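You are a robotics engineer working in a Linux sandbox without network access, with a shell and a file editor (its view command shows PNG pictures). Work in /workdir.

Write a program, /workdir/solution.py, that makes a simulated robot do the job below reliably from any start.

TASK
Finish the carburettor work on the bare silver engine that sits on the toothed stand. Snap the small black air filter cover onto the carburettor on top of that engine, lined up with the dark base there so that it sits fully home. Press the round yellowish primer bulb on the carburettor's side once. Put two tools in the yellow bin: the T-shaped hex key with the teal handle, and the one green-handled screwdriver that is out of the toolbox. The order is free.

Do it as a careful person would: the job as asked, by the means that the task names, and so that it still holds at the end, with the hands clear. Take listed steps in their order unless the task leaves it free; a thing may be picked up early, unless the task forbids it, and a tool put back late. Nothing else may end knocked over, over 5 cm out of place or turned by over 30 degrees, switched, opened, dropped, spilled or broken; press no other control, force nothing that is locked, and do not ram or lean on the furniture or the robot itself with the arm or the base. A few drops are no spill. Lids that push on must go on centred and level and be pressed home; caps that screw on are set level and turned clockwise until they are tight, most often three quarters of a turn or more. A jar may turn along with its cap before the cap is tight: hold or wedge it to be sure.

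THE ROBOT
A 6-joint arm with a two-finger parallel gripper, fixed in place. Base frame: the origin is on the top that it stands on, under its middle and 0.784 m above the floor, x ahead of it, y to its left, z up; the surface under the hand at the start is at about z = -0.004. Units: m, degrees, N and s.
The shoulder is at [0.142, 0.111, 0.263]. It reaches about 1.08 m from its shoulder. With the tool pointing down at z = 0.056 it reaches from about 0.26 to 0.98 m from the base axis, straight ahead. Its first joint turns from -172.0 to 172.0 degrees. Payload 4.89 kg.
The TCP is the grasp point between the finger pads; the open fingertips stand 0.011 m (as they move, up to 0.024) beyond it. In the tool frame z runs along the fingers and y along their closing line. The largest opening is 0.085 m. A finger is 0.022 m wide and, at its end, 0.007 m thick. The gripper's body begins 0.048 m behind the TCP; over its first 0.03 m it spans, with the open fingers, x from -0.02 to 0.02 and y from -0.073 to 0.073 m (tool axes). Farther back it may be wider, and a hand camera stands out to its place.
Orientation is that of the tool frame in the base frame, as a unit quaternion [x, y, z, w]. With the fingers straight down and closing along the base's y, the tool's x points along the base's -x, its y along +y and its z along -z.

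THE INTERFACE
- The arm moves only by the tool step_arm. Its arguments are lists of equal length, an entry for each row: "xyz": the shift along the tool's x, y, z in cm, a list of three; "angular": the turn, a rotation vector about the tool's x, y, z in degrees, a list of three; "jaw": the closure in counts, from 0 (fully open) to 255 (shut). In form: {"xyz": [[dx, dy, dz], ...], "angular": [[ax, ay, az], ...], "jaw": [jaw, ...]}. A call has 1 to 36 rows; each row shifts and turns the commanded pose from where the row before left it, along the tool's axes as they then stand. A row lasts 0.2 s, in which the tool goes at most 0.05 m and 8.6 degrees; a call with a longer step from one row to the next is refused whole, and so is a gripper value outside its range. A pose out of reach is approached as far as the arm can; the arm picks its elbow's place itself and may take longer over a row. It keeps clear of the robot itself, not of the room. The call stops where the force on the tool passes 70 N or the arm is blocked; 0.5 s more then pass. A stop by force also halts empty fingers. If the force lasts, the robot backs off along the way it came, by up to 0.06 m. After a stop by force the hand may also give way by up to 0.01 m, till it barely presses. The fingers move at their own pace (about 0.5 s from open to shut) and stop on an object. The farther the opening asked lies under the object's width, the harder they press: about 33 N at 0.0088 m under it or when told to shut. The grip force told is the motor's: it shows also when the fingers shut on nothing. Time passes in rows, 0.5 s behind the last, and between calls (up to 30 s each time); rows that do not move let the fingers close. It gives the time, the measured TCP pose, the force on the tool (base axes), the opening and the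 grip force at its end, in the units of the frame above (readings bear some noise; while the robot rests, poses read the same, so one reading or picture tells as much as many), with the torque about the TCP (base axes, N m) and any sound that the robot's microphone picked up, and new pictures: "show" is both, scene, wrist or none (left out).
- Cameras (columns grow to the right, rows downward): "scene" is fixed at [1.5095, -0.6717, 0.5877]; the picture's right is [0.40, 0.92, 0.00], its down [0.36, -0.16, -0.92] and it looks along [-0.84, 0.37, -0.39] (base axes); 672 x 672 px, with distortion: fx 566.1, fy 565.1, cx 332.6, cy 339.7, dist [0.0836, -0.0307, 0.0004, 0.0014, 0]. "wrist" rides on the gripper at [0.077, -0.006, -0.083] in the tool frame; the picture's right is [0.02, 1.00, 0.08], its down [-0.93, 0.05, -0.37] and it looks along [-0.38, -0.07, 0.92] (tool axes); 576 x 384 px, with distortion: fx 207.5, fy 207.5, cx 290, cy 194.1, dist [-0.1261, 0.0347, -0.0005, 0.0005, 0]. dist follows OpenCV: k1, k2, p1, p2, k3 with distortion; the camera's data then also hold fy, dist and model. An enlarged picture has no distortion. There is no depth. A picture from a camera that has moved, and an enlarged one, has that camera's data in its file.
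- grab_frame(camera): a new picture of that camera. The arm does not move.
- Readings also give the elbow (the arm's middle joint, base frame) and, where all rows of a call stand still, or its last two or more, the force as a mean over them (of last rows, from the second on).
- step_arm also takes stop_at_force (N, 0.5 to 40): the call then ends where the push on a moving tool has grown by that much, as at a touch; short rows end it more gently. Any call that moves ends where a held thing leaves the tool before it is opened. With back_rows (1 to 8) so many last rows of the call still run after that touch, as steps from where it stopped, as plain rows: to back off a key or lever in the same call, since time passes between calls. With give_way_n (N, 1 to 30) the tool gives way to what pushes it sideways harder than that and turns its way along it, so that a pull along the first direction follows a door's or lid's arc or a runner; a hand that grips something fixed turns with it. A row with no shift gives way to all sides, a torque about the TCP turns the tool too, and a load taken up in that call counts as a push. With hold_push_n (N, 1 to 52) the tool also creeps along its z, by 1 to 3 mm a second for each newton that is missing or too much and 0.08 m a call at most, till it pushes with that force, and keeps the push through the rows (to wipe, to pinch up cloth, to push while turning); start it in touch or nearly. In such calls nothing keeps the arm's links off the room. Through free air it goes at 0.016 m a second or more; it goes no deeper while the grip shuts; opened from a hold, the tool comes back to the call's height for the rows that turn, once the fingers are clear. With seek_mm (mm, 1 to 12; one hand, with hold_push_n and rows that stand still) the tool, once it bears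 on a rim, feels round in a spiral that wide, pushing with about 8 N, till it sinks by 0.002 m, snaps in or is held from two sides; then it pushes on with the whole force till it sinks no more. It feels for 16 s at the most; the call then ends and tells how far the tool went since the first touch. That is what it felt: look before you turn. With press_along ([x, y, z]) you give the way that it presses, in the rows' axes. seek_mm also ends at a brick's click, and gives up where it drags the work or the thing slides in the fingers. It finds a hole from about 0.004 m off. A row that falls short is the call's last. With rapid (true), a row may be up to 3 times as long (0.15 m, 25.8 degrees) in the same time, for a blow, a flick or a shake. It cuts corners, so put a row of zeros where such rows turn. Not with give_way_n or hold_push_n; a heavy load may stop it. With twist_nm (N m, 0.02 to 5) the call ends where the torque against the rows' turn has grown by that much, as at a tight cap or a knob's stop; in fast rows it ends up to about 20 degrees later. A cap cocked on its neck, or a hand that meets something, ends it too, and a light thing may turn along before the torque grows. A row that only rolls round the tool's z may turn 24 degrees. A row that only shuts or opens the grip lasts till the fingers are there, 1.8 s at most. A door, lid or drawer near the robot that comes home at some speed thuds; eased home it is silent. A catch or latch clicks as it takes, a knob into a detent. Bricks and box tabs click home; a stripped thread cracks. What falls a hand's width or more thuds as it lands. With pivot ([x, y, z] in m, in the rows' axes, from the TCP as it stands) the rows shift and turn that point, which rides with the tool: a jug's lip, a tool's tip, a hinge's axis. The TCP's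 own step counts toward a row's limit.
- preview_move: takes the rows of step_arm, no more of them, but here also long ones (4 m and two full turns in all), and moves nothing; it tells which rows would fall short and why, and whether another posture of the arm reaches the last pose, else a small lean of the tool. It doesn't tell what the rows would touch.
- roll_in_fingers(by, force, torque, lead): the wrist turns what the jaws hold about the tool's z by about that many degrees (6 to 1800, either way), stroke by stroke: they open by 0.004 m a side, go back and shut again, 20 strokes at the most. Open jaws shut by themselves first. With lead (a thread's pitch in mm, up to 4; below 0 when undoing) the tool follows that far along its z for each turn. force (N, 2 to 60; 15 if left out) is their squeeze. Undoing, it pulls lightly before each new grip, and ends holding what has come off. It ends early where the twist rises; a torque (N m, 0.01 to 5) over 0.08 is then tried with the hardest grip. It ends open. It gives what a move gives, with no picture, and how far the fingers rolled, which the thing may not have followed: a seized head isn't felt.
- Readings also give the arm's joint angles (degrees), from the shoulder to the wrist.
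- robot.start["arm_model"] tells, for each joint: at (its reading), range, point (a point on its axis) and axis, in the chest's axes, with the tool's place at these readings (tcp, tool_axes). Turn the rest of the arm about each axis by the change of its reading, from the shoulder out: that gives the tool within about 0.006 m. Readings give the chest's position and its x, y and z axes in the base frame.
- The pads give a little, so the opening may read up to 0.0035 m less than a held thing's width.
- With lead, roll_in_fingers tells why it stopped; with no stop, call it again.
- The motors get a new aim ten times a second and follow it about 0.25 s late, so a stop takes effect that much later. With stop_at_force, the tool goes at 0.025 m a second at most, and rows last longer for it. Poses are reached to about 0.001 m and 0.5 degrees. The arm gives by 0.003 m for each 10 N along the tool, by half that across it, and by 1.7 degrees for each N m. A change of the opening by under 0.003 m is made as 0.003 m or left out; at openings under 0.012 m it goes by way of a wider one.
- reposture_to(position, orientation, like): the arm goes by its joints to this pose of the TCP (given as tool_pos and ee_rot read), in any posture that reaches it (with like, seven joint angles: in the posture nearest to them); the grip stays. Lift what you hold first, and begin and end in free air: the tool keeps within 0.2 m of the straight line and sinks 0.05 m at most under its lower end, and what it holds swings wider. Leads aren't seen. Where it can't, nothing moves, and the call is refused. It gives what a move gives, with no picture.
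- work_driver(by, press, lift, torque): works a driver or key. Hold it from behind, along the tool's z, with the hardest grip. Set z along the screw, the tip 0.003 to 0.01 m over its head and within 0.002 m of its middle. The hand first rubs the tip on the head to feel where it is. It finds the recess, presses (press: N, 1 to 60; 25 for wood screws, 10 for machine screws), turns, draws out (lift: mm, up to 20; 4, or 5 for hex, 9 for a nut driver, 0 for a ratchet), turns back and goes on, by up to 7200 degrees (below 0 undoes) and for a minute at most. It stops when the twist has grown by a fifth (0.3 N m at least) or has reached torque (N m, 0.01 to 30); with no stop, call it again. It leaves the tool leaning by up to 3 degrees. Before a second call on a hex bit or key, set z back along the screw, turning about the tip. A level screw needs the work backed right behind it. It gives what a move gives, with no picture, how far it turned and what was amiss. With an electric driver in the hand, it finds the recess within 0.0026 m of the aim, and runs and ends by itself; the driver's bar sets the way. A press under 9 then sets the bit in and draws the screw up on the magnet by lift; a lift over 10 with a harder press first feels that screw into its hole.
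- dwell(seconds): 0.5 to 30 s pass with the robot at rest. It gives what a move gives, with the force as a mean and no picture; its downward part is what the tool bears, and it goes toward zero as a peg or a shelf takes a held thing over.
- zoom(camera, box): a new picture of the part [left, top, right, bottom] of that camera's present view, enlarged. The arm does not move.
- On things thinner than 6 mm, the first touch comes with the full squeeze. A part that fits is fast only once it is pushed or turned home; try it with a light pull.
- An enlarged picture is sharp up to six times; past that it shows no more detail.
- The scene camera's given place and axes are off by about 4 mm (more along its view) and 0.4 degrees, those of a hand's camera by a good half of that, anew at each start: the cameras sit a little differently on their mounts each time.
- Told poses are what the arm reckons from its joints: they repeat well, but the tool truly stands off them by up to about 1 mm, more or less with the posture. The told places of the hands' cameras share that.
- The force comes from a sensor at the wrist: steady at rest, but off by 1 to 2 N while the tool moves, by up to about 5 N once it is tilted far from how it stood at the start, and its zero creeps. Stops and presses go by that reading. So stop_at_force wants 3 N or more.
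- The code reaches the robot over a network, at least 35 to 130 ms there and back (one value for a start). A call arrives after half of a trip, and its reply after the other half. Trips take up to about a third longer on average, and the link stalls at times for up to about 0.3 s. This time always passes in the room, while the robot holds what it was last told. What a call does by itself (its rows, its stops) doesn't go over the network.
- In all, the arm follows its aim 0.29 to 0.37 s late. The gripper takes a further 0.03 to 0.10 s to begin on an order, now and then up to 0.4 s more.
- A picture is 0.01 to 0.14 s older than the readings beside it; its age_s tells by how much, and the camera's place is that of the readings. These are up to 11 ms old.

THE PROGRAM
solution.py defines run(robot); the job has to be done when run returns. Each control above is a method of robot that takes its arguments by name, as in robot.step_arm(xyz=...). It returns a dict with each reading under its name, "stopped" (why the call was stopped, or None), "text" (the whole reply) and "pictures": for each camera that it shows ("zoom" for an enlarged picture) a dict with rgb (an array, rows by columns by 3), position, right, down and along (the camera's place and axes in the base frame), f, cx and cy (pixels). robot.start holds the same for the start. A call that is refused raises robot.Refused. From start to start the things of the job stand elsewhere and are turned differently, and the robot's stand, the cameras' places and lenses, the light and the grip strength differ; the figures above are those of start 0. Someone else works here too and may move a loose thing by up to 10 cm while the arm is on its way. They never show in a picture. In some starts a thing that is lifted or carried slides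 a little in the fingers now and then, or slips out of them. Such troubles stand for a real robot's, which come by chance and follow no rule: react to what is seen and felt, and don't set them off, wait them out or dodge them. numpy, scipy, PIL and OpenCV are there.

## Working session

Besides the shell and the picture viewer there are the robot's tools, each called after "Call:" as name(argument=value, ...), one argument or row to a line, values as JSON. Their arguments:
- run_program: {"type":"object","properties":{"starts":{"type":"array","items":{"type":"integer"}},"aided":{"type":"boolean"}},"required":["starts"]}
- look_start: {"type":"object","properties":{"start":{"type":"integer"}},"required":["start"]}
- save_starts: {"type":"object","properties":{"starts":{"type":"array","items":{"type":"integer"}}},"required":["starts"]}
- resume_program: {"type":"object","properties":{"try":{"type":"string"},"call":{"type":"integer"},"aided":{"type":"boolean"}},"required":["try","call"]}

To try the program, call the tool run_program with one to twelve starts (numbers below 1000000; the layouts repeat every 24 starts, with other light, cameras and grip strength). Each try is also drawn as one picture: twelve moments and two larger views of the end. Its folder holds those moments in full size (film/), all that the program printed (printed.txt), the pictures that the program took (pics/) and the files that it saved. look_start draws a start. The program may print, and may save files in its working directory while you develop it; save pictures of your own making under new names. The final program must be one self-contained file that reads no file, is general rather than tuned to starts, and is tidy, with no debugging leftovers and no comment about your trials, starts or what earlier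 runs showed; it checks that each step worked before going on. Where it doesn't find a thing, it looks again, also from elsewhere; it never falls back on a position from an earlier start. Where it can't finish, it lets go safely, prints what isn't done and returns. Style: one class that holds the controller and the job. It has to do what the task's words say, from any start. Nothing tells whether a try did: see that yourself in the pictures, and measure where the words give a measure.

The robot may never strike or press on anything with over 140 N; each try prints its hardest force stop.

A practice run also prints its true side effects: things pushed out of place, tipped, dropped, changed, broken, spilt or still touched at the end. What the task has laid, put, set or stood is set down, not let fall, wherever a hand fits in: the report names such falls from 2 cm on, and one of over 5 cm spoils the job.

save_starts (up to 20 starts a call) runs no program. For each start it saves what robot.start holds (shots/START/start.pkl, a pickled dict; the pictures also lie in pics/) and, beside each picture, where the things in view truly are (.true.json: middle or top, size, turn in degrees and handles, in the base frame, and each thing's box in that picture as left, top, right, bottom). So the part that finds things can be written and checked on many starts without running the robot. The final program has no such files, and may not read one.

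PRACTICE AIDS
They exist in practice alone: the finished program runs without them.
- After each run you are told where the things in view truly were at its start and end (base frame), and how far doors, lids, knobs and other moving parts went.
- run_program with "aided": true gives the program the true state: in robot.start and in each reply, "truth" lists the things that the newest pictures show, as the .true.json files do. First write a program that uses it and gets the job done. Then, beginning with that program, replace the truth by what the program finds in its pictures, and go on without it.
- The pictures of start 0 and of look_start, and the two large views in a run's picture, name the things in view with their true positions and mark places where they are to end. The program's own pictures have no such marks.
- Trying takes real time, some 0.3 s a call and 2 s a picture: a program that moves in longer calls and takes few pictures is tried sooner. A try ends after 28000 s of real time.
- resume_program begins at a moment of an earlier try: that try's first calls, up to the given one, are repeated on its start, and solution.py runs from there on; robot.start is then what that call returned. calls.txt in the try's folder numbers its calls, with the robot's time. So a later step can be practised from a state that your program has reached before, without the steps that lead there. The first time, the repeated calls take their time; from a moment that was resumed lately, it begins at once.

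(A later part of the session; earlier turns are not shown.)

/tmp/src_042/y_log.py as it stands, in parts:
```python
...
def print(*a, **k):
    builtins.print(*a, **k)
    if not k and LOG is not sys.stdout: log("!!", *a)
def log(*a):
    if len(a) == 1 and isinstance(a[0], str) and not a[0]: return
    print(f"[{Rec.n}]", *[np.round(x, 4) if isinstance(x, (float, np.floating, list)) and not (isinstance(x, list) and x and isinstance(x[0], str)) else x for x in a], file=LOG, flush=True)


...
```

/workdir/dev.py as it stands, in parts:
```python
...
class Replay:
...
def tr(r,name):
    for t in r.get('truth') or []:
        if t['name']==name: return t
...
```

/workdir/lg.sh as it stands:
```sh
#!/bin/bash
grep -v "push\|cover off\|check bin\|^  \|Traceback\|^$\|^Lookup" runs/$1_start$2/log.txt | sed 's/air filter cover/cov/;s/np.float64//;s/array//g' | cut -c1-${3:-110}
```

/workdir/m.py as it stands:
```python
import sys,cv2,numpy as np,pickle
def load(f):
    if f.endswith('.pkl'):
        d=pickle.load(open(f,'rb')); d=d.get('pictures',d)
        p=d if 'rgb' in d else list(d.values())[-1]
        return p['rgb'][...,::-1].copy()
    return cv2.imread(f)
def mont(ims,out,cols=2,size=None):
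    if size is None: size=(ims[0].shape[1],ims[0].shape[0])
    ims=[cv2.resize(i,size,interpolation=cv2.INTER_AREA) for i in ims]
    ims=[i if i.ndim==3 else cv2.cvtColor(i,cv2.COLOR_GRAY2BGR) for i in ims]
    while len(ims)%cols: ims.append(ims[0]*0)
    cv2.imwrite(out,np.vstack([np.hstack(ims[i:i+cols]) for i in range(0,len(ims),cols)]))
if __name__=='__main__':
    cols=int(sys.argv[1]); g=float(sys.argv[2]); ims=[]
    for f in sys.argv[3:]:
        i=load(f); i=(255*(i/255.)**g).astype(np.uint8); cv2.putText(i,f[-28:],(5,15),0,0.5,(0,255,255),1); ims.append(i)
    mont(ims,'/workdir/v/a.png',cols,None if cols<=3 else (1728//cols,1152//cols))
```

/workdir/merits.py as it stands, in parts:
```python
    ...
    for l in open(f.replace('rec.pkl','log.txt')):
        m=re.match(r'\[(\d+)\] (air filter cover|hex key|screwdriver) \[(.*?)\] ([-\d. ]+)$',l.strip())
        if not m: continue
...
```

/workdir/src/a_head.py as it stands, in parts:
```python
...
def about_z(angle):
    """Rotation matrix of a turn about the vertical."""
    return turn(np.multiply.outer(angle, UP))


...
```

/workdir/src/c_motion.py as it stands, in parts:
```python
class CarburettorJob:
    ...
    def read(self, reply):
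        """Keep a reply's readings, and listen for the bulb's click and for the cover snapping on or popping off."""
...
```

```bash
cd /workdir && ./lg.sh 047 143 130 | head -150
```

```text
[29] base [ 0.1158 -0.7753  0.2853  1.6424] 1.3386
[31] base [ 0.1124 -0.7714  0.2858  1.639 ] 1.348
[33] base [ 0.1154 -0.7753  0.2855  1.6412] 1.3661
[35] base [ 0.1182 -0.7711  0.2859  1.6406] 1.388
[35] mount [ 0.8151 -1.9429 -2.375   2.0161 -2.5947  0.2699] res 1.0642
[44] table -0.0012 -0.0012
[49] bulb True 9.0388 0.008 0.0
[56] bin [ 0.6493 -0.8343 -0.0012  1.5499] [0.1411 0.2424 0.132 ] 0.7633
[56] plan hex key 1.5 None
[61] hex key [ 0.191  -0.2629 -0.0012  1.159 ] 0.9626
[66] screwdriver [ 0.3806 -0.4887 -0.0012  1.5414] 1.226
[71] cov [ 0.1502 -0.5887 -0.0012  2.3561] 0.2329 0.3577
[71] cov [ 0.182  -0.496  -0.0012  3.9475] 0.1084 0.1779
[71] cov [ 0.2254 -0.5983 -0.0012  1.0245] 0.4277 0.2924
[76] cov [ 0.3072 -0.549  -0.0012  6.1749] 0.2393 0.3316
[76] cov [ 0.3981 -0.5157 -0.0012  6.0672] 0.3439 0.3799
[76] cov [ 0.3776 -0.5999 -0.0012  5.3888] 0.1652 0.2286
[90] cov [ 0.1766 -0.7323 -0.0012  1.6303] 0.2648 0.4819
[90] cov [ 0.1579 -0.8138 -0.0012  5.9645] 0.3654 0.2505
[90] cov [ 0.1073 -0.7446 -0.0012  5.0341] 0.328 0.4452
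[93] cov [ 0.1807 -1.2986 -0.0012  5.9189] 0.4263 0.5742
[93] cov [ 0.2166 -1.2215 -0.0012  5.9614] 0.3917 0.5802
[93] cov [ 0.1729 -1.1594 -0.0012  5.8411] 0.2507 0.3457
[98] cov [ 0.0781 -0.9844 -0.0012  2.1817] 1.1483 0.731
[102] bin [ 0.6491 -0.8344 -0.0012  1.5505] [0.1407 0.2414 0.1318] 0.7733
[102] shift yellow bin 12 ((0.93), ([-0.1532,  0.1286,  0.    ]))
[112] gripped yellow bin 0.0 [-0.42 -0.98  0.12] 34.8 [ 0.0004 -0.0006 -0.0001]
[113] !! Trying again: the fingers missed the yellow bin.
[115] plan hex key 4 None
[120] bin [ 0.6323 -0.7783 -0.0012  1.5396] [0.1405 0.2422 0.1319] 0.8152
[120] shift yellow bin 12 ((0.41), ([-0.1072,  0.09  ,  0.    ]))
[131] gripped yellow bin 0.0029 [-0.18 -0.24  2.32] 38.7 [0.0002 0.0003 0.0004]
[142] bin [ 0.5267 -0.6895 -0.0012  1.5323] [0.1414 0.2421 0.132 ] 0.7635
[147] hex key [ 0.19   -0.2624 -0.0012  1.135 ] 1.1621
[147] plan hex key 0.6011 ((0.03764683434043639), ([-0.028 , -0.    ,  0.0255]), ([ 0.,  0., -1.]))
[150] hex key [ 0.1868 -0.2623 -0.0012  1.1746] 1.0132
[158] gripped hex key 0.0045 [ 0.3  -1.3   0.54] 38.9 [ 0.0002 -0.0008 -0.0001]
[159] berth [-0.0021 -0.016   0.0285] -60.0 [ 0. -0. -1.]
[164] put down hex key [ 0.001  -0.0018  0.0024] [-1.27 -0.6   6.1 ]
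[172] bin [ 0.526  -0.6892 -0.0012  1.5291] [0.1415 0.2421 0.132 ] 0.7863
[173] hex key [ 0.5172 -0.7077  0.0018 -2.6587] 1.4253
[173] plan screwdriver 1.1066 ((0.12566370614359174), ([-0.0332,  0.    ,  0.0267]), ([-0.1045, -0.    , -0.9945]))
[178] screwdriver [ 0.3795 -0.4884 -0.0012  1.5491] 1.169
[178] plan screwdriver 1.1066 ((0.12566370614359174), ([-0.0332,  0.    ,  0.0267]), ([-0.1045, -0.    , -0.9945]))
[180] screwdriver [ 0.3796 -0.4886 -0.0012  1.5433] 1.2109
[188] gripped screwdriver 0.0189 [-0.01 -0.91  1.  ] 42.7 [-0.0005 -0.0006  0.0006]
[189] berth [0.0043 0.0694 0.0295] -59.1002 [-0.1615  0.0832 -0.9834]
[195] put down screwdriver [ 0.0009 -0.0002  0.0017] [ 0.26 -0.73  5.94]
[203] bin [ 0.5254 -0.6891 -0.0012  1.5252] [0.1413 0.2422 0.132 ] 0.7491
[204] screwdriver [ 0.4853 -0.6645  0.0019  0.48  ] 1.44
[208] bin [ 0.5254 -0.6891 -0.0012  1.5254] [0.1413 0.2422 0.132 ] 0.7469
[208] astray [-0.1237  0.1452  0.     -0.0251]
[208] shift yellow bin 12 ((0.5), ([ 0.122 , -0.1453,  0.    ]))
[218] gripped yellow bin 0.0029 [ 0.98 -0.32  0.79] 37.6 [-0.0006 -0.0002 -0.0001]
[229] bin [ 0.6493 -0.8364 -0.0012  1.5369] [0.1405 0.2421 0.1318] 0.7585
[229] astray [ 0.0002 -0.002   0.     -0.0136]
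[231] base [ 0.1149 -0.7736  0.2871  1.6378] 1.3101
[236] cov [ 0.078  -0.9848 -0.0012  2.1665] 1.2638 1.1236
[236] plan cov inf None
[236] shift cov 12 ((1.53), ([-0.1839,  0.1543,  0.    ]))
[251] dragged [ 0.1135 -0.0945 -0.0062] [-1.1  -0.38  0.03] True
[258] cov [ 0.0461 -0.956  -0.0012  1.9823] 1.2859 0.7986
[258] plan cov inf None
[258] shift cov 12 ((0.94), ([-0.1379,  0.1157,  0.    ]))
[271] dragged [ 0.1141 -0.0947 -0.0047] [0.02 0.15 4.96] True
[278] cov [ 0.0465 -0.9548 -0.0012  2.0127] 1.2253 0.9771
[278] plan cov inf None
[278] shift cov 12 ((0.95), ([-0.1905,  0.11  ,  0.    ]))
[291] dragged [ 0.162  -0.0921 -0.0045] [0.91 0.11 4.89] True
[298] cov [ 0.0459 -0.9539 -0.0012  2.0451] 1.2625 0.9908
[298] plan cov inf None
[298] shift cov 12 ((0.95), ([-0.1905,  0.11  ,  0.    ]))
[310] dragged [ 0.1621 -0.0919 -0.0052] [-0.01  0.06  0.86] True
[317] cov [ 0.0458 -0.9533 -0.0012  2.0639] 1.259 1.0125
[317] plan cov inf None
[317] shift cov 12 ((1.06), ([-0.1905,  0.11  ,  0.    ]))
[330] dragged [ 0.1623 -0.0919 -0.0058] [-0.77 -0.33  1.12] True
[331] !! Trying again: no way to bring the cov to its place.
[336] base [ 0.115  -0.7736  0.2866  1.6394] 1.3078
[341] cov [ 0.0451 -0.9518 -0.0012  2.0871] 1.351 0.8771
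[341] plan cov inf None
[341] shift cov 12 ((1.06), ([-0.1905,  0.11  ,  0.    ]))
[354] dragged [ 0.1621 -0.0925 -0.0056] [-0.3  -0.8   1.13] True
[361] cov [ 0.0449 -0.9493 -0.0012  2.1635] 1.2656 1.0847
[361] plan cov inf None
[361] shift cov 12 ((0.87), ([-0.1732,  0.1   ,  0.    ]))
[364] shoved [ 0.0895 -0.0511  0.0019] [-0.4 -0.7  0.2] [ 0.7781 -0.3802 -0.5   ]
[369] cov [ 0.0446 -0.9487 -0.0012  2.1671] 1.1582 1.0106
[369] plan cov inf None
[369] shift cov 12 ((0.87), ([-0.1732,  0.1   ,  0.    ]))
[384] dragged [ 0.1442 -0.0835 -0.0044] [0.53 0.03 5.13] True
[391] cov [ 0.0427 -0.9462 -0.0012  2.2387] 1.2776 1.092
[391] plan cov inf None
[391] shift cov 12 ((0.87), ([-0.1732,  0.1   ,  0.    ]))
[406] dragged [ 0.1451 -0.0833 -0.0051] [-0.27 -0.2   1.73] True
[413] cov [ 0.0423 -0.9443 -0.0012  2.2872] 1.296 1.1168
[413] plan cov inf None
[413] shift cov 12 ((0.87), ([-0.1732,  0.1   ,  0.    ]))
[417] shoved [ 0.001  -0.      0.0026] [ 0.7 -0.3  3.5] [ 0.7578 -0.4193 -0.5   ]
[418] !! Trying again: no way to bring the cov to its place.
[423] base [ 0.1149 -0.7737  0.287   1.6367] 1.3325
[428] cov [-0.0467 -0.8918 -0.0012  2.2974] 1.3129 1.074
[428] plan cov 0.3262 ((0.32620907525710585), ([-0.    ,  0.008 ,  0.0193]), ([ 0., -0., -1.]))
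[430] cov [-0.0479 -0.8933 -0.0012  2.3182] 0.9673 0.4463
[438] gripped cov 0.0624 [ 0.21 -1.53  0.79] 43.1 [ 0.0001  0.0004 -0.0002]
[440] !! Trying again: the cov slipped out of the fingers.
[445] base [ 0.1149 -0.7736  0.2873  1.6389] 1.3004
[450] cov [-0.0006 -0.8735 -0.0012  1.9578] 1.0494 1.3398
[452] cov [-0.012  -0.8723 -0.0012  1.9293] 0.5344 1.3522
[459] gripped cov 0.0637 [ 0.77 -1.07  0.69] 42.4 [ 0.0008 -0.0005  0.0005]
[461] !! Trying again: the cov slipped out of the fingers.
[466] base [ 0.1149 -0.7735  0.287   1.6398] 1.2776
[471] cov [ 0.0703 -0.7646 -0.0012  5.4393] 0.3947 0.4631
[471] cov [-0.088  -0.7202 -0.0012  4.8447] 0.5153 0.7884
[471] cov [ 0.0784 -0.8074 -0.0012  2.37  ] 0.3338 0.3904
[476] cov [ 0.0855 -1.0701 -0.0012  5.2073] 0.5974 0.6087
[476] cov [ 0.1217 -1.1263 -0.0012  0.4109] 0.3439 0.4041
[476] cov [ 0.1115 -1.0871 -0.0012  3.5999] 0.4905 0.3712
[490] cov [-0.0945 -0.6997 -0.0012  5.048 ] 0.8454 1.3282
[492] cov [-0.0942 -0.701  -0.0012  5.0421] 0.8791 0.9285
[499] gripped cov 0.0614 [ 1.03 -1.04  3.98] 42.7 [-0.0005 -0.0001  0.0004]
[507] put down cov [-0.0007 -0.0004  0.0007] [0.73 0.8  6.72]
[516] cov [ 0.3332 -0.3562 -0.0012  5.4078] 0.9941 1.1681
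[522] quarter 0.0 [-0.0002 -0.0006  0.0023] [ 1.1 -2.4  0.5]
[528] quarter 0.064 [-0.     -0.0001  0.0005] [ 0.48 -2.07  0.52]
[536] cov [ 0.2787 -0.3941 -0.0012  5.3871] 0.966 1.1296
[538] cov [ 0.2904 -0.392  -0.0012  5.3495] 0.5885 1.3121
[546] gripped cov 0.0627 [ 0.33 -1.51  1.34] 42.5 [-0.0003  0.0001  0.0002]
[555] put down cov [0.0008 0.0003 0.0001] [-0.24 -0.37  6.98]
[564] cov [ 0.459  -0.4088 -0.0012  5.4514] 0.6509 0.787
[564] cov [ 0.4196 -0.371  -0.0012  5.4798] 0.293 0.4431
[564] cov [ 0.4867 -0.4561 -0.0012  5.3916] 0.3951 0.4945
[569] cov [ 0.5881 -0.4645 -0.0012  3.7635] 0.2531 0.3067
[569] cov [ 0.6717 -0.5708 -0.0012  0.4936] 0.2421 0.3608
[569] cov [ 0.6917 -0.503  -0.0012  3.9604] 0.4369 0.4946
[583] cov [ 0.2671 -0.5707 -0.0012  3.307 ] 0.3011 0.2826
[583] cov [ 0.164  -0.5754 -0.0012  3.0052] 0.2253 0.351
[583] cov [ 0.2031 -0.5989 -0.0012  0.0968] 0.2311 0.2968
[588] cov [ 0.2277 -0.5507 -0.0012  4.6457] 0.3159 0.36
[588] cov [ 0.1784 -0.4964 -0.0012  3.654 ] 0.3002 0.3753
[588] cov [ 0.2081 -0.5056 -0.0012  0.896 ] 0.1762 0.2402
[593] cov [ 0.195  -0.8288 -0.0012  5.6215] 0.4117 0.5722
[593] cov [ 0.1627 -0.7199 -0.0012  4.1726] 0.2681 0.3574
[593] cov [ 0.1668 -0.7651 -0.0012  5.9643] 0.2708 0.4624
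[607] cov [ 0.4612 -0.4127 -0.0012  5.477 ] 0.9472 1.2594
[613] quarter 0.0595 [0.0002 0.0006 0.0038] [ 0.35 -1.46  5.06]
[619] quarter 0.0 [0.0001 0.     0.0161] [ 0.9 -1.5  1.4]
[627] cov [ 0.417  -0.4433 -0.0012  5.4729] 0.9614 1.1846
[629] cov [ 0.4274 -0.4411 -0.0012  5.4335] 0.5323 1.297
[635] gripped cov 0.0634 [ 0.32 -1.8   1.25] 42.1 [ 0.0001 -0.      0.0001]
```

```bash
cd /workdir && ./lg.sh 047 143 130 | tail -n +151 | head -30; cat trk.py; python trk.py 143 425 710 cov | cut -c1-170 | head -70
```

```text
[644] put down cov [-0.0005  0.      0.0001] [ 0.36 -0.49  6.24]
[653] cov [ 0.3322 -0.3542 -0.0012  5.3981] 0.9831 1.1036
[659] quarter 0.0608 [-0.0005 -0.0002  0.0017] [ 0.6  -1.26  2.39]
[665] quarter 0.0595 [-0.0002 -0.0002  0.0001] [ 0.53 -1.81  0.49]
[673] cov [ 0.3483 -0.3457 -0.0012  2.2305] 1.2281 1.0354
[673] plan cov 0.0 ((0.0), ([-0.    ,  0.008 ,  0.0193]), ([ 0., -0., -1.]))
[675] cov [ 0.3472 -0.3459 -0.0012  2.2272] 1.0626 1.001
[683] gripped cov 0.0624 [ 0.7  -1.06  2.08] 42.6 [0.0003 0.0003 0.0006]
[685] !! Trying again: the cov slipped out of the fingers.
[689] base [ 0.115  -0.7736  0.2866  1.6403] 1.2546
[694] cov [ 0.389  -0.4216 -0.0012  5.86  ] 0.8414 1.3756
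[696] cov [ 0.389  -0.4229 -0.0012  5.998 ] 0.5609 1.3199
[703] gripped cov 0.0627 [ 0.5  -1.21  1.68] 42.4 [ 0.     -0.0001  0.0002]
[705] !! Trying again: the cov slipped out of the fingers.
[708] base [ 0.115  -0.7736  0.2867  1.6388] 1.322
[713] cov [ 0.5151 -0.4908 -0.0012  5.3903] 0.4212 0.4942
[713] cov [ 0.5449 -0.5278 -0.0012  5.3787] 0.3509 0.4953
[713] cov [ 0.5415 -0.4116 -0.0012  0.594 ] 0.2537 0.3569
[718] cov [ 0.633  -0.5022 -0.0012  3.6565] 0.2711 0.2737
[718] cov [ 0.6725 -0.572  -0.0012  3.9747] 0.5354 0.4845
[718] cov [ 0.7438 -0.6234 -0.0012  0.8417] 0.2791 0.3443
[732] cov [ 0.2675 -0.57   -0.0012  3.3542] 0.3216 0.2337
[732] cov [ 0.2064 -0.5998 -0.0012  0.0375] 0.2679 0.3447
[732] cov [ 0.2063 -0.5715 -0.0012  3.2052] 0.1913 0.2434
[737] cov [ 0.2324 -0.3218 -0.0012  0.1907] 0.2336 0.374
[737] cov [ 0.3409 -0.3279 -0.0012  3.9707] 0.2286 0.289
[737] cov [ 0.2988 -0.3574 -0.0012  0.5243] 0.2049 0.274
[742] cov [ 0.7498 -0.8115 -0.0012  3.391 ] 0.3814 0.4714
[742] cov [ 0.7718 -0.6887 -0.0012  0.6776] 0.4957 0.4318
[742] cov [ 0.7878 -0.7844 -0.0012  3.6858] 0.2722 0.3127
from dev import *
import sys
s=int(sys.argv[1]); R=Replay(s); a,b=(int(x) for x in sys.argv[2:4]); j=CarburettorJob(R)
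N=dict(carb='carburettor',key='four millimetre tee hex key',drv='short green screwdriver',bin='parts bin',cov='air filter cover',eng='bare engine')
last={}
for i,(n,k,r) in enumerate(R.calls):
    if 'tool_pos' in r: j.read(r)
    if a<=i+1<=b and n!='step_arm':
        for q in sys.argv[4:]:
            t=tr(r,N.get(q,q))
            if t and last.get(q)!=(t['centre'],t.get('yaw')):
                last[q]=(t['centre'],t.get('yaw')); d=(np.array(t['centre'])-j.true_pos)@j.true_rot
                print(i+1,q,t['centre'],t.get('yaw'),t.get('tilt'),t.get('foot_top_z'),*(('in hand',(d*1000).round(1),j.width) if np.linalg.norm(d)<0.08 else ()))
425 cov [-0.047, -0.892, 0.012] 132.0 0 [-0.002, 0.025]
447 cov [-0.009, -0.871, 0.012] -68.0 180 [-0.002, 0.025]
468 cov [-0.093, -0.703, 0.012] 109.0 180 [-0.002, 0.025]
513 cov [0.338, -0.354, 0.012] 129.0 180 [-0.002, 0.025]
533 cov [0.286, -0.393, 0.012] 128.0 180 [-0.002, 0.025]
561 cov [0.455, -0.411, 0.012] 134.0 180 [-0.002, 0.025]
624 cov [0.423, -0.442, 0.012] 134.0 180 [-0.002, 0.025]
650 cov [0.337, -0.354, 0.012] 129.0 180 [-0.002, 0.025]
670 cov [0.348, -0.346, 0.012] 128.0 0 [-0.002, 0.025]
691 cov [0.388, -0.421, 0.012] 157.0 180 [-0.002, 0.025]
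```

```bash
cd /workdir && cat src/b_z_edges.py
```

```text
# ---------------------------------------------------------------- edge models

def loop(discs, z):
    """The closed outline round some discs (x, y, radius) at a height."""
    discs = np.array(discs, float)
    ways = about_z(np.linspace(0, 2 * np.pi, 97))[:, :2, 0]
    outer = discs[np.argmax(ways @ discs[:, :2].T + discs[:, 2], axis=1)]
    return np.c_[outer[:, :2] + outer[:, 2:] * ways, np.full(len(ways), z)]


def frame(left, right, near, far, radius, z):
    """A rectangle with rounded corners."""
    return loop([(x, y, radius) for x in (left + radius, right - radius) for y in (near + radius, far - radius)], z)


def edges(lines, step=2.0):
    """Polylines in millimetres as short pieces (start, end) in metres."""
    runs = [along_line(line, step) * MM for line in lines]
    return np.concatenate([np.stack([run[:-1], run[1:]], 1) for run in runs])


def placed(model, pose):
    """Model points set at x, y, z and yaw."""
    cos, sin = np.cos(pose[3]), np.sin(pose[3])
    return model @ np.array([[cos, sin, 0], [-sin, cos, 0], [0, 0, 1]]) + pose[:3]


def edge_field(rgb, grain):
    """Edges as vectors at twice their angle, evened out over strong and weak contrast."""
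    tone = cv2.GaussianBlur(np.log(rgb + np.float32(20)), (0, 0), grain)
    slope = (cv2.Sobel(tone, -1, 0, 1) - 1j * cv2.Sobel(tone, -1, 1, 0)) * grain / 8
    doubled = (slope * slope).mean(-1)
    power = abs(doubled)
    doubled /= np.sqrt((power + 1e-9) * (cv2.GaussianBlur(power, (0, 0), 4 * grain) + 0.012 ** 2))
    return np.dstack([doubled.real, doubled.imag]).astype(np.float32)


def edge_support(view, field, pieces):
    """For each piece, how well the picture shows an edge along it."""
    ends = project(view, pieces)
    angle = 2 * heading(ends[:, 1] - ends[:, 0])
    seen = sample(field, ends.mean(1)[None])[0]
    return seen[:, 0] * np.cos(angle) + seen[:, 1] * np.sin(angle)


def climb(merit, start, steps):
    """The nearby values with the greatest merit, and that merit."""
    simplex = np.vstack([np.zeros(len(start)), np.eye(len(start))])
    best = minimize(lambda v: -merit(start + v * steps), simplex[0], method="Nelder-Mead",
                    options=dict(initial_simplex=simplex, xatol=0.03, fatol=1e-3, adaptive=True))
    return start + best.x * steps, -best.fun


def visible_edges(shape, view, place):
    """A shape's marks and the outline of its convex solids, as the view shows them."""
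    seen = [project(view, place(solid * MM)).astype(np.float32) for solid in shape.solids]
    hulls = [cv2.convexHull(corners, returnPoints=False).ravel() for corners in seen]
    pieces = [shape.marks]
    for solid, hull in zip(shape.solids, hulls):
        outline = edges([solid[np.r_[hull, hull[0]]]], shape.step)
        middles = project(view, place(outline.mean(1))).tolist()
        depth = [[cv2.pointPolygonTest(corners[other], at, True) for at in middles]
                 for corners, other in zip(seen, hulls)]
        pieces.append(outline[np.max(depth, axis=0) < 0.6])
    pieces = np.concatenate(pieces)
    return pieces[sample(view.open, project(view, place(pieces.mean(1)))[None], cv2.INTER_NEAREST)[0] > 0]


def fit_edges(views, shape, place, values, steps, blurs):
    """Fit place(points, values) of a shape to the edges in the views, from coarse to fine (blurs in mm)."""
    def support(v):
        return np.hstack([edge_support(view, field, place(pieces, v)) for view, field, pieces in terms]).mean()

    merit = 0.0
    for blur in np.multiply(blurs, MM):
        terms = []
        for view in views:
            pieces = visible_edges(shape, view, lambda points: place(points, values))
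            if len(pieces) > 20:
                grain = blur * view.f / np.linalg.norm(place(pieces, values).mean((0, 1)) - view.pos)
                terms.append((view, edge_field(view.rgb, max(0.7, grain)), pieces))
        if not terms:
            return values, 0.0
        values, merit = climb(support, values, np.multiply(steps, blur))
    return values, merit


def fit_lying(view, shape, guess, blurs):
    """The pose of a shape on the level of a guess, and its merit."""
    values, merit = fit_edges([view], shape, lambda points, v: placed(points, np.insert(v, 2, guess[2])),
                              guess[[0, 1, 3]], [1, 1, 20], blurs)
    return np.insert(values, 2, guess[2]), merit


def search_edges(views, pieces, around, reach, cell):
    """Poses of a flat edge model on the level of a point and within reach of it, the best first."""
    size = int(np.linalg.norm(pieces[..., :2], axis=-1).max() / cell) + 2
    half = int(reach / cell) + size
    grid = around + cell * np.dstack([*np.mgrid[-half:half + 1, -half:half + 1][::-1], np.zeros([2 * half + 1] * 2)])
    field, weight = 0, 0.01
    for view in views:
        pixels = project(view, grid + pieces[..., 2].mean() * UP)
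        soft = cv2.GaussianBlur(view.rgb, (0, 0), 0.4 * cell * view.f / np.linalg.norm(around - view.pos))
        free = cv2.erode(sample(view.open, pixels, cv2.INTER_NEAREST), np.ones((7, 7)))[..., None]
        field, weight = field + edge_field(sample(soft, pixels), 0.9) * free, weight + free
    field = cv2.GaussianBlur(field / weight ** 0.75, (0, 0), 0.7).astype(np.float32)
    merit = yaws = np.full([2 * (half - size) + 1] * 2, -1.0)
    for yaw in np.radians(np.arange(0, 360, 3 if size > 30 else 6)):
        ends = placed(pieces, np.array([0, 0, 0, yaw]))
        column, row = np.round(ends.mean(1)[:, :2] / cell + size).astype(int).T
        angle = 2 * heading(ends[:, 1] - ends[:, 0])
        stencil = np.zeros((2 * size + 1, 2 * size + 1, 2), np.float32)
        np.add.at(stencil, (row, column), np.c_[np.cos(angle), np.sin(angle)] / len(pieces))
        match = cv2.matchTemplate(field, stencil, cv2.TM_CCORR)
        merit, yaws = np.maximum(merit, match), np.where(match > merit, yaw, yaws)
    peaks = np.argwhere((merit == ndimage.maximum_filter(merit, size)) & (merit > 0.1))
    peaks = sorted(map(tuple, peaks), key=lambda peak: -merit[peak])
    return [np.r_[grid[row + size, column + size], yaws[row, column]] for row, column in peaks[:8]]


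def patches(view, kind, table):
    """Patches of a thing's colour and about its size, as (misfit, pose on the bench)."""
    mask = (coloured(view.rgb, kind.colour) * view.open).astype(np.uint8)
    _, labels, stats, _ = cv2.connectedComponentsWithStats(cv2.morphologyEx(mask, cv2.MORPH_CLOSE, np.ones((3, 3))))
    for label in np.flatnonzero(stats[1:, cv2.CC_STAT_AREA] >= 20) + 1:
        points = on_level(view, np.argwhere(labels == label)[:, ::-1], table + kind.patch[2])[:, :2]
        spread, axes = np.linalg.eigh(np.cov(points.T))
        misfit = np.hypot(*(np.log(np.sqrt(12 * abs(spread[::-1]) + 1e-9) / kind.patch[:2]) * [1.5, 1]))
        if misfit < 0.9:
            yield misfit, np.r_[points.mean(0), table, heading(axes[:, 0])]


# ---------------------------------------------------------------- the things
# Each is drawn in its own frame, in millimetres.
#   marks, solids: the edges and convex bodies that a camera sees of it; plan: its edges as seen from straight above
#   colour, patch: the shades of its coloured part, and that part's length, width and height (m); handle: points on it
#   balls, walls: the room that it takes
#   grips: x, y, the tool's heading in degrees, the width between the fingers and a cost
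#   cant: by how many degrees the hand may lean along the closing line; top: where a fingertip can bear on it

def profile(half, z):
    """Both sides of an outline that is mirrored about the x axis."""
    return edges([[(x, side * y, z) for x, y in half] for side in (1, -1)])


def block(*values):
    """All combinations of the values, one in each row."""
    return np.stack(np.meshgrid(*values, indexing="ij"), -1).reshape(-1, len(values)).astype(float)


SCREWS_AND_HOLES = SimpleNamespace(solids=[], marks=edges([
    loop([(4.6, 4.9, 4.5)], 0.4), loop([(21.6, 28.9, 4.5)], 0.4), loop([(13, 17, 5.6)], -1.5),
    frame(-6.3, 4.6, -33.6, -27.6, 0.5, -1), frame(11.8, 21.5, -29.6, -24.6, 0.5, -1)]))
BASE = SimpleNamespace(
    name="carburettor", height=288 * MM, solids=[],
    marks=np.concatenate([SCREWS_AND_HOLES.marks, edges([
        loop([(-18, -27, 11), (18, -27, 11), (18, 27, 11), (9.3, 18.6, 19), (-11.2, -0.2, 17.6)], 1),
        loop([(13, 17, 7.9)], -2)])]))
ENGINE = MM * np.vstack([  # points on carburettor, wire, spark plug, engine and stand, in the frame of the base
    block(np.linspace(-30, 30, 7), np.linspace(-39, 39, 9), (2, -20)), block((-25, 42), range(-40, 41, 10), (-22, -42)),
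    along_line([(-18, 73, -48), (-70, 62, -51), (-107, 42, -65), (-123, 20, -88), (-117, -14, -117),
                (-144, -23, -125)], 8),
    along_line([(21, 70, -99), (21, 115, -99)], 8),
    *[along_line(frame(-62, 66, -86, 74, 4, z), 15) for z in range(-55, -150, -25)],
    *[along_line(loop([(20, 4, 88)], z), 15) for z in range(-150, -280, -25)]])
BULB_TIP = np.array([49.8, 16.8, -22]) * MM
BULB_STROKE = 6 * MM
SEAT = np.array([0, 0, 2 * MM, np.pi])  # the cover's pose on its base

COVER_PLAN = np.array([(side * x, y, 3) for x, y in [(28.5, 37.6), (26, 4), (17, -38.2)] for side in (1, -1)])
COVER = SimpleNamespace(
    name="air filter cover", step=2,
    marks=edges([loop([(0, -17.9, 3.6)], 31.3),
                 2.3 * about_z(np.radians(range(0, 361, 60)))[..., 0] + (0, -17.9, 31.3)], 0.7),
    solids=[np.vstack([loop(COVER_PLAN, 0), loop(COVER_PLAN, 11.2), loop(COVER_PLAN - [0, 0, 2], 13.2)])[::3],
            np.vstack([frame(-18, 18, -41.2, 38.8, 3, 13.4), frame(-18, 18, -23, 38.8, 3, 24.3),
                       frame(-16, 16, -23, 36.8, 1, 26.3)])[::3]],
    plan=edges([loop(COVER_PLAN, 10), loop([(0, -18.5, 7)], 25), *[[(x, -15, 22), (x, 36, 22)] for x in (-17, 17)]]),
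    balls=np.array([(side * x, y, 12, 12) for x, y in [(21, 31), (19, 16), (17, 1), (13, -15), (10, -31)]
                    for side in (1, -1)]),
    grips=[(0, 8, 90, 60, 0), (0, 1, 90, 59, 0.3), (0, -5, 90, 58, 0.8)], cant=0, top=(0, 4, 26))

UPTURNED_COVER = SimpleNamespace(solids=[], marks=edges([loop(COVER_PLAN - [0, 0, 1], 26.3), loop([(0, -17.9, 7)], 3)]))

GREEN_OR_TEAL = [(95, 208, 0.2)]  # in the light of the yellow bin the two handles look alike
KEY = SimpleNamespace(
    name="hex key", colour=[(152, 208, 0.2)], patch=(0.072, 0.028, 0.009), solids=[],
    marks=profile([(-76, 0), (-76, 32), (-71, 40), (-60, 39), (-57, 33), (-53, 11), (-49, 5.5), (-42, 4.5), (-42, 2.2),
                   (75, 2.2), (75, 0)], 8),
    handle=block((-70, -62), range(-30, 31, 5), [9]),
    balls=np.vstack([block((-68, -63), range(-32, 33, 16), [9], [9]), block(range(-48, 73, 12), [0], [8], [5])]),
    grips=[(-28, 0, 0, 4, 0), (-66, 22, 90, 20, 0.6), (-66, -22, 90, 20, 0.6), (20, 0, 0, 4, 0.7), (58, 0, 0, 4, 1.1)],
    cant=16, top=(-66, 0, 17))

DRIVER = SimpleNamespace(
    name="screwdriver", colour=[(105, 162, 0.27)], patch=(0.058, 0.016, 0.009), solids=[],
    marks=profile([(-67, 0), (-66, 5), (-59, 9), (-22, 9), (-16, 6.5), (-11, 8.5), (-5, 8.5), (-1, 5), (-1, 2.4),
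                   (66, 2.4), (66, 0)], 8),
    handle=block(range(-58, -5, 4), (-4, 4), [8]),
    balls=np.vstack([block(range(-58, -7, 10), [0], [9], [9]), block(range(4, 65, 12), [0], [8], [4])]),
    grips=[(-35, 0, 0, 17, 0), (20, 0, 0, 4, 0.7), (45, 0, 0, 4, 1.1)], cant=16, top=(-35, 0, 18))

BIN = SimpleNamespace(
    name="yellow bin", colour=[(35, 66, 0.42), (29, 66, 0.6)], patch=(0.25, 0.17, 0.085),
    size=np.array([150, 240, 125]) * MM, floor=3 * MM, marks=np.zeros((0, 2, 3)), step=6, cant=32,
    solids=[wall * (1 - 0.04 * FLAT * (1 - wall[:, 2:] / 125)) for wall in (
        block((-75, 75), (-120, 120), (0, 70)), block((-75, 75), (110, 120), (0, 125)),
        block((-75, -66), (-120, 120), (0, 125)), block((66, 75), (-120, 120), (0, 125)))],
    walls=np.vstack([block((-72, 72), np.linspace(-117, 117, 36), np.linspace(8, 124, 18)),
                     block(np.linspace(-72, 72, 22), [117], np.linspace(8, 124, 18)),
                     block(np.linspace(-72, 72, 22), [-115], np.linspace(8, 70, 10)),
                     block((-65, 65), [-117], np.linspace(70, 124, 9)), block(np.linspace(-66, 66, 20), [107], [108])]))


def fit_base(view, guess):
    """The pose of the cover's base, and its merit. The rim comes in last, since it has several edges side by side."""
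    ray = np.r_[unit(view.pos - guess[:3]), 0]
    rough = [fit_edges([view], SCREWS_AND_HOLES, placed, guess + nearer * MM * ray, [1, 1, 3, 25], [1.2, 0.5])[0]
             for nearer in range(-20, 21, 10)]
    return max((fit_edges([view], BASE, placed, pose, [1, 1, 3, 25], [0.35]) for pose in rough), key=lambda fit: fit[1])


def yellow_depth(view, guess):
    """For each pixel, how far (m) it lies inside the outline of a yellow patch; glare within one counts as yellow."""
    mask = np.uint8(coloured(view.rgb, BIN.colour))
    outlines = cv2.findContours(mask, cv2.RETR_EXTERNAL, cv2.CHAIN_APPROX_SIMPLE)[0]
    outlines = [line for line in outlines if cv2.contourArea(line) > 300]
    hull = cv2.drawContours(0 * mask, [cv2.convexHull(line) for line in outlines], -1, 1, cv2.FILLED)
    mask = cv2.drawContours(0 * mask, outlines, -1, 1, cv2.FILLED)
    glare = coloured(view.rgb, [(40, 75, 0.12)]) & (view.rgb[..., 1] > 200) | (view.rgb[..., 1] > 245) & (hull > 0)
    mask = np.uint8(ndimage.binary_fill_holes(mask | glare & cv2.dilate(hull, np.ones((7, 7)))))
    inside, outside = (cv2.distanceTransform(part, cv2.DIST_L2, 5) for part in (mask, 1 - mask))
    pixel = float(np.linalg.norm(guess[:3] + 0.1 * UP - view.pos) / view.f)
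    return cv2.GaussianBlur(inside - outside + 0.5 - mask, (0, 0), 0.8) * pixel


def fit_bin(views, guess, size, give):
    """The bin's pose and size (free to differ by a share) from its outline, and the share of it that fits."""
    depths = [yellow_depth(view, guess) for view in views]

    def place(points, v):
        return placed(points * np.exp(v[3:]) * size / BIN.size, np.r_[v[:2], guess[2], v[2]])

    def misses(v, outlines):
        off = [ndimage.map_coordinates(depth, project(view, place(outline, v)).T[::-1], order=1, mode="nearest")
               for view, depth, outline in zip(views, depths, outlines)]
        return np.hstack([*off, np.tile(v[3:] / give * 0.6 * MM, 8)])

    fits = []
    limit = np.repeat([np.inf, 3 * give], 3)
    for flip in np.radians([0, 90, 180, 270]):
        v = np.r_[guess[:2], guess[3] + flip, 0, 0, 0]
        for tolerance in (10, 4, 2, 1):
            outlines = [visible_edges(BIN, view, lambda points: place(points, v)).mean(1) for view in views]
            fit = least_squares(misses, v, args=(outlines,), loss="cauchy", f_scale=tolerance * MM,
                                x_scale=[1, 1, 10, 10, 10, 10], bounds=(-limit, limit), max_nfev=20)
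            v = fit.x
        fits.append((np.exp(-(fit.fun / 0.002) ** 2).mean(), v))
    merit, v = max(fits, key=lambda fit: fit[0])
    return np.r_[v[:2], guess[2], v[2]], np.exp(v[3:]) * size, merit
```

```bash
cd /workdir && python - <<'EOF'
exec(open('dev.py').read())
R=Replay(143,'047')
for rng in ((437,441),(458,462),(517,529),(608,620),(682,686),(702,707)):
    for i in range(*rng):
        n,k,r=R.calls[i-1]
        if n=='step_arm':
            z=Rotation.from_quat(r['ee_rot']).as_matrix()[:,2]
            print(i,len(k['xyz']),k['jaw'][0],'t%.1f'%r['clock'],np.array(r['tool_pos']),z.round(2),r['width'],r['gripper_force'],np.array(r['contact_force']),r.get('heard'),(r['stopped'] or '')[:70])
    print()
EOF
grep -v "^Trying" runs/047_start143/printed.txt | head -20; ls runs/047_start143
```

```text
437 1 255 t819.1 [-0.0537 -0.8983  0.0179] [ 0.01 -0.   -1.  ] 0.0624 42.3 [ 0.2 -1.5  0.7] None 
438 2 255 t820.2 [-0.0537 -0.8984  0.0179] [ 0.01 -0.   -1.  ] 0.0624 43.1 [ 0.1 -1.5  0.8] None 
439 4 255 t821.8 [-0.0535 -0.8984  0.0879] [ 0.01 -0.   -1.  ] 0.0624 42.9 [ 0.7 -2.   0.4] None 
440 36 255 t824.1 [-0.0482 -0.8384  0.2974] [ 0. -0. -1.] 0.0 35.0 [ 0.7 -2.6  0.4] thud stopped in row 7: the held thing left the tool; the commanded pose is 

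458 1 255 t853.0 [-0.019  -0.8762  0.0205] [ 0.2   0.07 -0.98] 0.0637 42.4 [ 0.6 -0.9  1.1] None 
459 2 255 t854.2 [-0.019  -0.8762  0.0205] [ 0.2   0.07 -0.98] 0.0637 42.4 [ 0.9 -1.2  0.5] None 
460 4 255 t855.7 [-0.0203 -0.8757  0.0904] [ 0.2   0.07 -0.98] 0.0637 42.7 [-0.4 -1.7  0.3] None 
461 36 255 t858.6 [-0.0039 -0.8052  0.3528] [-0. -0. -1.] 0.0 35.0 [ 0.1 -1.2  1.4] thud stopped in row 10: the held thing left the tool; the commanded pose is

517 12 0 t956.2 [ 0.3318 -0.3591  0.0793] [ 0.64  0.52 -0.57] 0.0848 0.1 [ 0.3 -1.  -0.6] None 
518 13 0 t959.5 [ 0.3322 -0.3586  0.0255] [ 0.64  0.52 -0.57] 0.0848 0.0 [-0.2 -1.  -1.6] None 
519 1 255 t961.3 [ 0.3321 -0.3587  0.0257] [ 0.64  0.52 -0.57] 0.0611 42.5 [-0.3 -0.8 -1.2] None 
520 2 255 t962.5 [ 0.332  -0.3589  0.0602] [ 0.64  0.52 -0.57] 0.0611 42.8 [ 0.1 -1.1 -1.2] None 
521 18 255 t965.7 [ 0.3481 -0.3466  0.0636] [-0.22 -0.18 -0.96] 0.0 34.4 [ 0.6 -1.8  0.4] None stopped in row 13: the held thing left the tool; the commanded pose is
522 9 255 t968.0 [ 0.3526 -0.343   0.0481] [-0.42 -0.34 -0.84] 0.0 34.7 [ 1.1 -2.4  0.5] None stopped in row 8: the force on the tool changed by as much as was aske
523 1 30 t969.3 [ 0.3526 -0.343   0.0482] [-0.42 -0.34 -0.84] 0.0752 0.0 [ 1.  -2.3  0.8] None 
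524 18 30 t973.7 [ 0.3332 -0.3591  0.0423] [ 0.64  0.51 -0.57] 0.0752 0.1 [ 0.6 -1.3 -1.2] None 
525 1 255 t975.5 [ 0.3332 -0.3592  0.0425] [ 0.64  0.51 -0.57] 0.064 42.6 [ 0.7 -1.1 -0.9] None 
526 1 255 t976.4 [ 0.3333 -0.3585  0.0598] [ 0.64  0.51 -0.57] 0.064 42.2 [ 0.1 -0.9 -2.2] None 
527 18 255 t980.8 [ 0.353  -0.3425  0.0641] [-0.44 -0.36 -0.82] 0.064 42.3 [ 0.2 -2.2  0.9] None 
528 16 255 t984.7 [ 0.3528 -0.3425  0.0233] [-0.44 -0.36 -0.82] 0.064 43.1 [ 0.4 -2.1  0.6] None 

608 28 0 t1098.1 [ 0.451  -0.416   0.0807] [ 0.59  0.57 -0.57] 0.0851 0.1 [ 0.5 -0.2 -1.2] None 
609 13 0 t1101.5 [ 0.4514 -0.4161  0.0265] [ 0.59  0.57 -0.57] 0.0851 0.1 [ 0.4 -1.3 -1.6] None 
610 1 255 t1103.3 [ 0.4513 -0.4162  0.0267] [ 0.59  0.57 -0.57] 0.0611 43.0 [ 0.7 -0.7 -1.1] None 
611 2 255 t1104.5 [ 0.4512 -0.4163  0.0603] [ 0.59  0.57 -0.57] 0.0611 42.6 [ 0.6 -1.4 -1.9] None 
612 18 255 t1108.8 [ 0.4696 -0.3985  0.0651] [-0.41 -0.4  -0.82] 0.0595 36.5 [ 0.6 -2.2  0.5] None 
613 8 255 t1111.0 [ 0.4697 -0.3987  0.0496] [-0.41 -0.4  -0.82] 0.0595 36.8 [ 0.8 -1.6  1.9] None stopped in row 8: the force on the tool changed by as much as was aske
614 1 30 t1112.1 [ 0.4697 -0.3987  0.0495] [-0.41 -0.4  -0.82] 0.0752 0.0 [ 0.6 -1.9  1.3] None 
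615 18 30 t1116.5 [ 0.4511 -0.4169  0.0415] [ 0.59  0.56 -0.58] 0.0752 0.1 [ 0.3 -1.1 -1.2] None 
616 1 255 t1118.1 [ 0.4511 -0.4168  0.0414] [ 0.59  0.56 -0.58] 0.0 32.7 [ 0.5 -1.1 -1.1] None 
617 1 255 t1119.0 [ 0.4506 -0.4166  0.0592] [ 0.59  0.56 -0.58] 0.0 31.7 [ 0.  -1.4 -0.8] None 
618 18 255 t1123.4 [ 0.4696 -0.399   0.0639] [-0.41 -0.4  -0.82] 0.0 32.2 [ 0.5 -2.5  1.4] None 
619 16 255 t1126.1 [ 0.4696 -0.3993  0.0389] [-0.41 -0.4  -0.82] 0.0 32.6 [ 0.9 -1.5  1.4] None stopped in row 11: the force on the tool changed by as much as was ask

682 1 255 t1239.2 [ 0.3412 -0.3505  0.0187] [-0.01 -0.   -1.  ] 0.0624 43.1 [ 0.5 -0.9  2. ] None 
683 2 255 t1240.4 [ 0.3412 -0.3505  0.0187] [-0.01 -0.   -1.  ] 0.0624 42.6 [ 0.8 -1.4  1.9] None 
684 4 255 t1242.0 [ 0.3414 -0.351   0.0886] [ 0.  0. -1.] 0.0624 42.4 [ 0.4 -1.3  1. ] None 
685 36 255 t1245.6 [ 0.3222 -0.4682  0.3709] [-0.  0. -1.] 0.0 33.3 [ 1.3 -1.4  1.2] thud stopped in row 15: the held thing left the tool; the commanded pose is

702 1 255 t1276.0 [ 0.391  -0.414   0.0183] [-0.  0. -1.] 0.0627 42.5 [ 0.7 -1.2  1.9] None 
703 2 255 t1277.2 [ 0.391  -0.414   0.0183] [-0.  0. -1.] 0.0627 42.4 [ 0.7 -1.3  1.6] None 
704 4 255 t1278.9 [ 0.3907 -0.4138  0.0874] [-0.  0. -1.] 0.0627 42.7 [ 0.1 -1.3  0.7] None 
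705 8 255 t1281.2 [ 0.5434 -0.4921  0.0877] [ 0.  0. -1.] 0.0006 3.2 [ 0.  -0.7  1.3] thud stopped in row 8: the held thing left the tool; the commanded pose is 
706 23 255 t1286.7 [ 0.0689 -0.7724  0.3527] [ 0.  0. -1.] 0.0 34.2 [ 0.8 -1.   1.5] thud 

Giving up for now: the air filter cover is nowhere to be seen.
Not done: snapping the air filter cover on.
calls.txt
film
film.png
log.txt
pics
printed.txt
rec.pkl
solution.py
```

```bash
cd /workdir && grep -h "gripped" runs/*/log.txt | awk '{k=$3; for(i=3;i<=NF;i++){ if($i ~ /^0\./){w=$i;break}}; printf "%s %.3f\n",k,w}' | sort | uniq -c | awk '$2=="air"'; grep -c "slipped" runs/*/log.txt | grep -v ":0" | tr '\n' ' '; grep -h "slipped" runs/*/log.txt | sed 's/.*again: //' | sort | uniq -c
```

```text
      1 air 0.052
      1 air 0.053
      2 air 0.054
      6 air 0.055
     15 air 0.056
      9 air 0.057
      5 air 0.058
      1 air 0.059
     30 air 0.060
     16 air 0.061
     78 air 0.062
     10 air 0.063
      1 air 0.064
runs/025_start35/log.txt:1 runs/027_start22/log.txt:1 runs/028_start12/log.txt:1 runs/028_start14/log.txt:2 runs/028_start35/log.txt:1 runs/028_start4/log.txt:2 runs/029_start14/log.txt:1 runs/031_start58/log.txt:1 runs/031_start63/log.txt:2 runs/037_start54/log.txt:2 runs/038_start58/log.txt:1 runs/039_start55/log.txt:1 runs/041_start75/log.txt:1 runs/043_start85/log.txt:2 runs/043_start89/log.txt:1 runs/043_start93/log.txt:1 runs/046_start119/log.txt:1 runs/047_start143/log.txt:4       1 [66] !! the air filter cover slipped out of the fingers
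     25 the air filter cover slipped out of the fingers.
```

```bash
cd /workdir && cat > slips.py <<'EOF'
exec(open('dev.py').read())
import re
for f in sorted(glob.glob('runs/*/log.txt')):
    if int(f[5:8])<31: continue
    ns=[int(re.match(r'\[(\d+)\]',l)[1]) for l in open(f) if 'slipped' in l]
    if not ns: continue
    d=pickle.load(open(f.replace('log.txt','rec.pkl'),'rb')); C=d['calls']
    for n in ns:
        before=next((tr(c[2],'air filter cover') for c in C[n-1::-1] if tr(c[2],'air filter cover')),None)
        after=next((tr(c[2],'air filter cover') for c in C[n:] if c[0]!='step_arm' and tr(c[2],'air filter cover')),None)
        r=C[n-1][2]; p=C[n-2][2]
        rel=None if after is None else ((np.array(after['centre'])-before['centre'])@about_z(np.radians(before['yaw']))*1000).round()
        mv=((np.array(r['tool_pos'])-p['tool_pos'])@about_z(np.radians(before['yaw']))*1000).round()
        print(f[5:-8],n,len(C[n-1][1]['xyz']),(r['stopped'] or '')[:18],'z0 %.3f'%p['tool_pos'][2],'w',p['width'],p['gripper_force'],'moved',mv,'tilt',before['tilt'],'->',after and after['tilt'],'landed',rel)
EOF
python slips.py
```

```text
031_start58 195 15 stopped in row 7:  z0 0.095 w 0.0592 27.1 moved [  0.   0. -31.] tilt 0 -> 0 landed [0. 0. 0.]
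031_start63 149 29 stopped in row 10: z0 0.089 w 0.0604 26.2 moved [ 50. -31. 201.] tilt 0 -> 0 landed [0. 0. 0.]
031_start63 464 30 stopped in row 8:  z0 0.093 w 0.0619 27.0 moved [-88.  -9. 268.] tilt 0 -> 180 landed [ 51.  12. -70.]
037_start54 74 4 stopped in row 4:  z0 0.011 w 0.0623 27.9 moved [ 1.  0. 70.] tilt 0 -> 0 landed [0. 0. 0.]
037_start54 96 4 stopped in row 4:  z0 0.012 w 0.0623 27.9 moved [ 0.  0. 70.] tilt 0 -> 0 landed [0. 0. 0.]
038_start58 66 5  z0 0.090 w 0.0216 3.0 moved [ 0.  1. -0.] tilt 0 -> 0 landed [0. 0. 0.]
039_start55 66 4 stopped in row 4:  z0 0.015 w 0.0628 31.9 moved [ 1. -1. 70.] tilt 0 -> 0 landed [0. 0. 0.]
041_start75 172 31 stopped in row 8:  z0 0.083 w 0.0623 38.3 moved [ 48.  24. 188.] tilt 179 -> 180 landed [ 1. -1.  0.]
043_start85 155 4 stopped in row 4:  z0 0.016 w 0.0623 34.6 moved [-1.  0. 65.] tilt 0 -> 0 landed [0. 0. 0.]
043_start85 174 4 stopped in row 4:  z0 0.017 w 0.0623 34.8 moved [-0. -0. 68.] tilt 0 -> 0 landed [0. 0. 0.]
043_start89 148 4 stopped in row 4:  z0 0.018 w 0.0625 30.6 moved [ 0.  0. 70.] tilt 0 -> 0 landed [0. 0. 0.]
043_start93 204 4 stopped in row 4:  z0 0.021 w 0.0624 32.9 moved [-0.  0. 70.] tilt 0 -> 0 landed [0. 0. 0.]
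046_start119 74 4 stopped in row 4:  z0 0.019 w 0.0624 35.8 moved [-0.  0. 70.] tilt 0 -> 0 landed [0. 0. 0.]
047_start143 440 36 stopped in row 7:  z0 0.088 w 0.0624 42.9 moved [-54.  27. 210.] tilt 180 -> 180 landed [0. 0. 0.]
047_start143 461 36 stopped in row 10: z0 0.090 w 0.0637 42.7 moved [ 60. -41. 262.] tilt 138 -> 180 landed [ 17. -10. -12.]
047_start143 685 36 stopped in row 15: z0 0.089 w 0.0624 42.4 moved [-30. 115. 282.] tilt 177 -> 180 landed [-2. -8. -3.]
047_start143 705 8 stopped in row 8:  z0 0.087 w 0.0627 42.7 moved [-171.   12.    0.] tilt 180 -> None landed None
```

```bash
cd /workdir && python - <<'EOF'
import glob,re
rows=[]
for f in sorted(glob.glob('runs/*/log.txt')):
    if int(f[5:8])<29: continue
    t=open(f).read()
    g=re.findall(r'gripped air filter cover (\S+) \[.*?\] (\S+)',t)
    if g: rows.append((float(g[0][1]),f[5:-8],len(g),t.count('slipped'),[w for w,_ in g]))
for r in sorted(rows): 
    if r[0]>37 or r[2]>1: print(r)
print(len(rows))
EOF
```

```text
(26.3, '031_start63', 5, 2, ['0.0604', '0.0616', '0.0619', '0.0633', '0.0619'])
(26.6, '037_start63', 2, 0, ['0.06', '0.0616'])
(27.7, '038_start13', 2, 0, ['0.0601', '0.0612'])
(27.9, '031_start54', 2, 0, ['0.0605', '0.0621'])
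(27.9, '037_start54', 4, 2, ['0.0623', '0.0623', '0.0623', '0.0616'])
(28.6, '043_start84', 2, 0, ['0.0601', '0.0601'])
(30.6, '043_start89', 2, 1, ['0.0625', '0.0625'])
(31.2, '031_start58', 3, 1, ['0.0601', '0.0605', '0.0612'])
(31.4, '038_start58', 3, 1, ['0.0607', '0.0625', '0.0616'])
(31.7, '041_start70', 2, 0, ['0.0598', '0.0615'])
(32.3, '038_start44', 2, 0, ['0.0624', '0.0616'])
(32.9, '043_start93', 3, 1, ['0.0624', '0.0617', '0.0617'])
(33.2, '037_start49', 2, 0, ['0.06', '0.0615'])
(34.3, '038_start12', 3, 0, ['0.0624', '0.0631', '0.0617'])
(34.3, '045_start99', 2, 0, ['0.0621', '0.0614'])
(34.6, '043_start85', 4, 2, ['0.0623', '0.0623', '0.0621', '0.0623'])
(35.1, '029_start1', 3, 0, ['0.0596', '0.0628', '0.0623'])
(35.7, '042_start81', 2, 0, ['0.06', '0.062'])
(35.8, '037_start23', 2, 0, ['0.0623', '0.0616'])
(35.8, '046_start119', 2, 1, ['0.0624', '0.0605'])
(37.5, '031_start59', 1, 0, ['0.0602'])
(37.7, '041_start75', 4, 1, ['0.0623', '0.0623', '0.0634', '0.0623'])
(38.2, '043_start94', 1, 0, ['0.0624'])
(39.3, '043_start91', 1, 0, ['0.0624'])
(39.3, '045_start118', 1, 0, ['0.058'])
(39.6, '047_start114', 1, 0, ['0.0624'])
(40.1, '043_start92', 1, 0, ['0.0619'])
(40.5, '042_start77', 1, 0, ['0.0607'])
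(42.1, '043_start90', 1, 0, ['0.0623'])
(42.2, '045_start96', 1, 0, ['0.0624'])
(42.4, '041_start73', 1, 0, ['0.0596'])
(43.1, '047_start143', 7, 4, ['0.0624', '0.0637', '0.0614', '0.0627', '0.0634', '0.0624', '0.0627'])
(44.0, '031_start56', 1, 0, ['0.0605'])
(44.0, '043_start87', 2, 0, ['0.06', '0.0616'])
(44.1, '043_start83', 1, 0, ['0.0616'])
(44.2, '045_start106', 1, 0, ['0.0624'])
(44.5, '029_start14', 2, 1, ['0.0598', '0.0616'])
(44.6, '029_start5', 3, 0, ['0.0612', '0.0632', '0.0623'])
84
```

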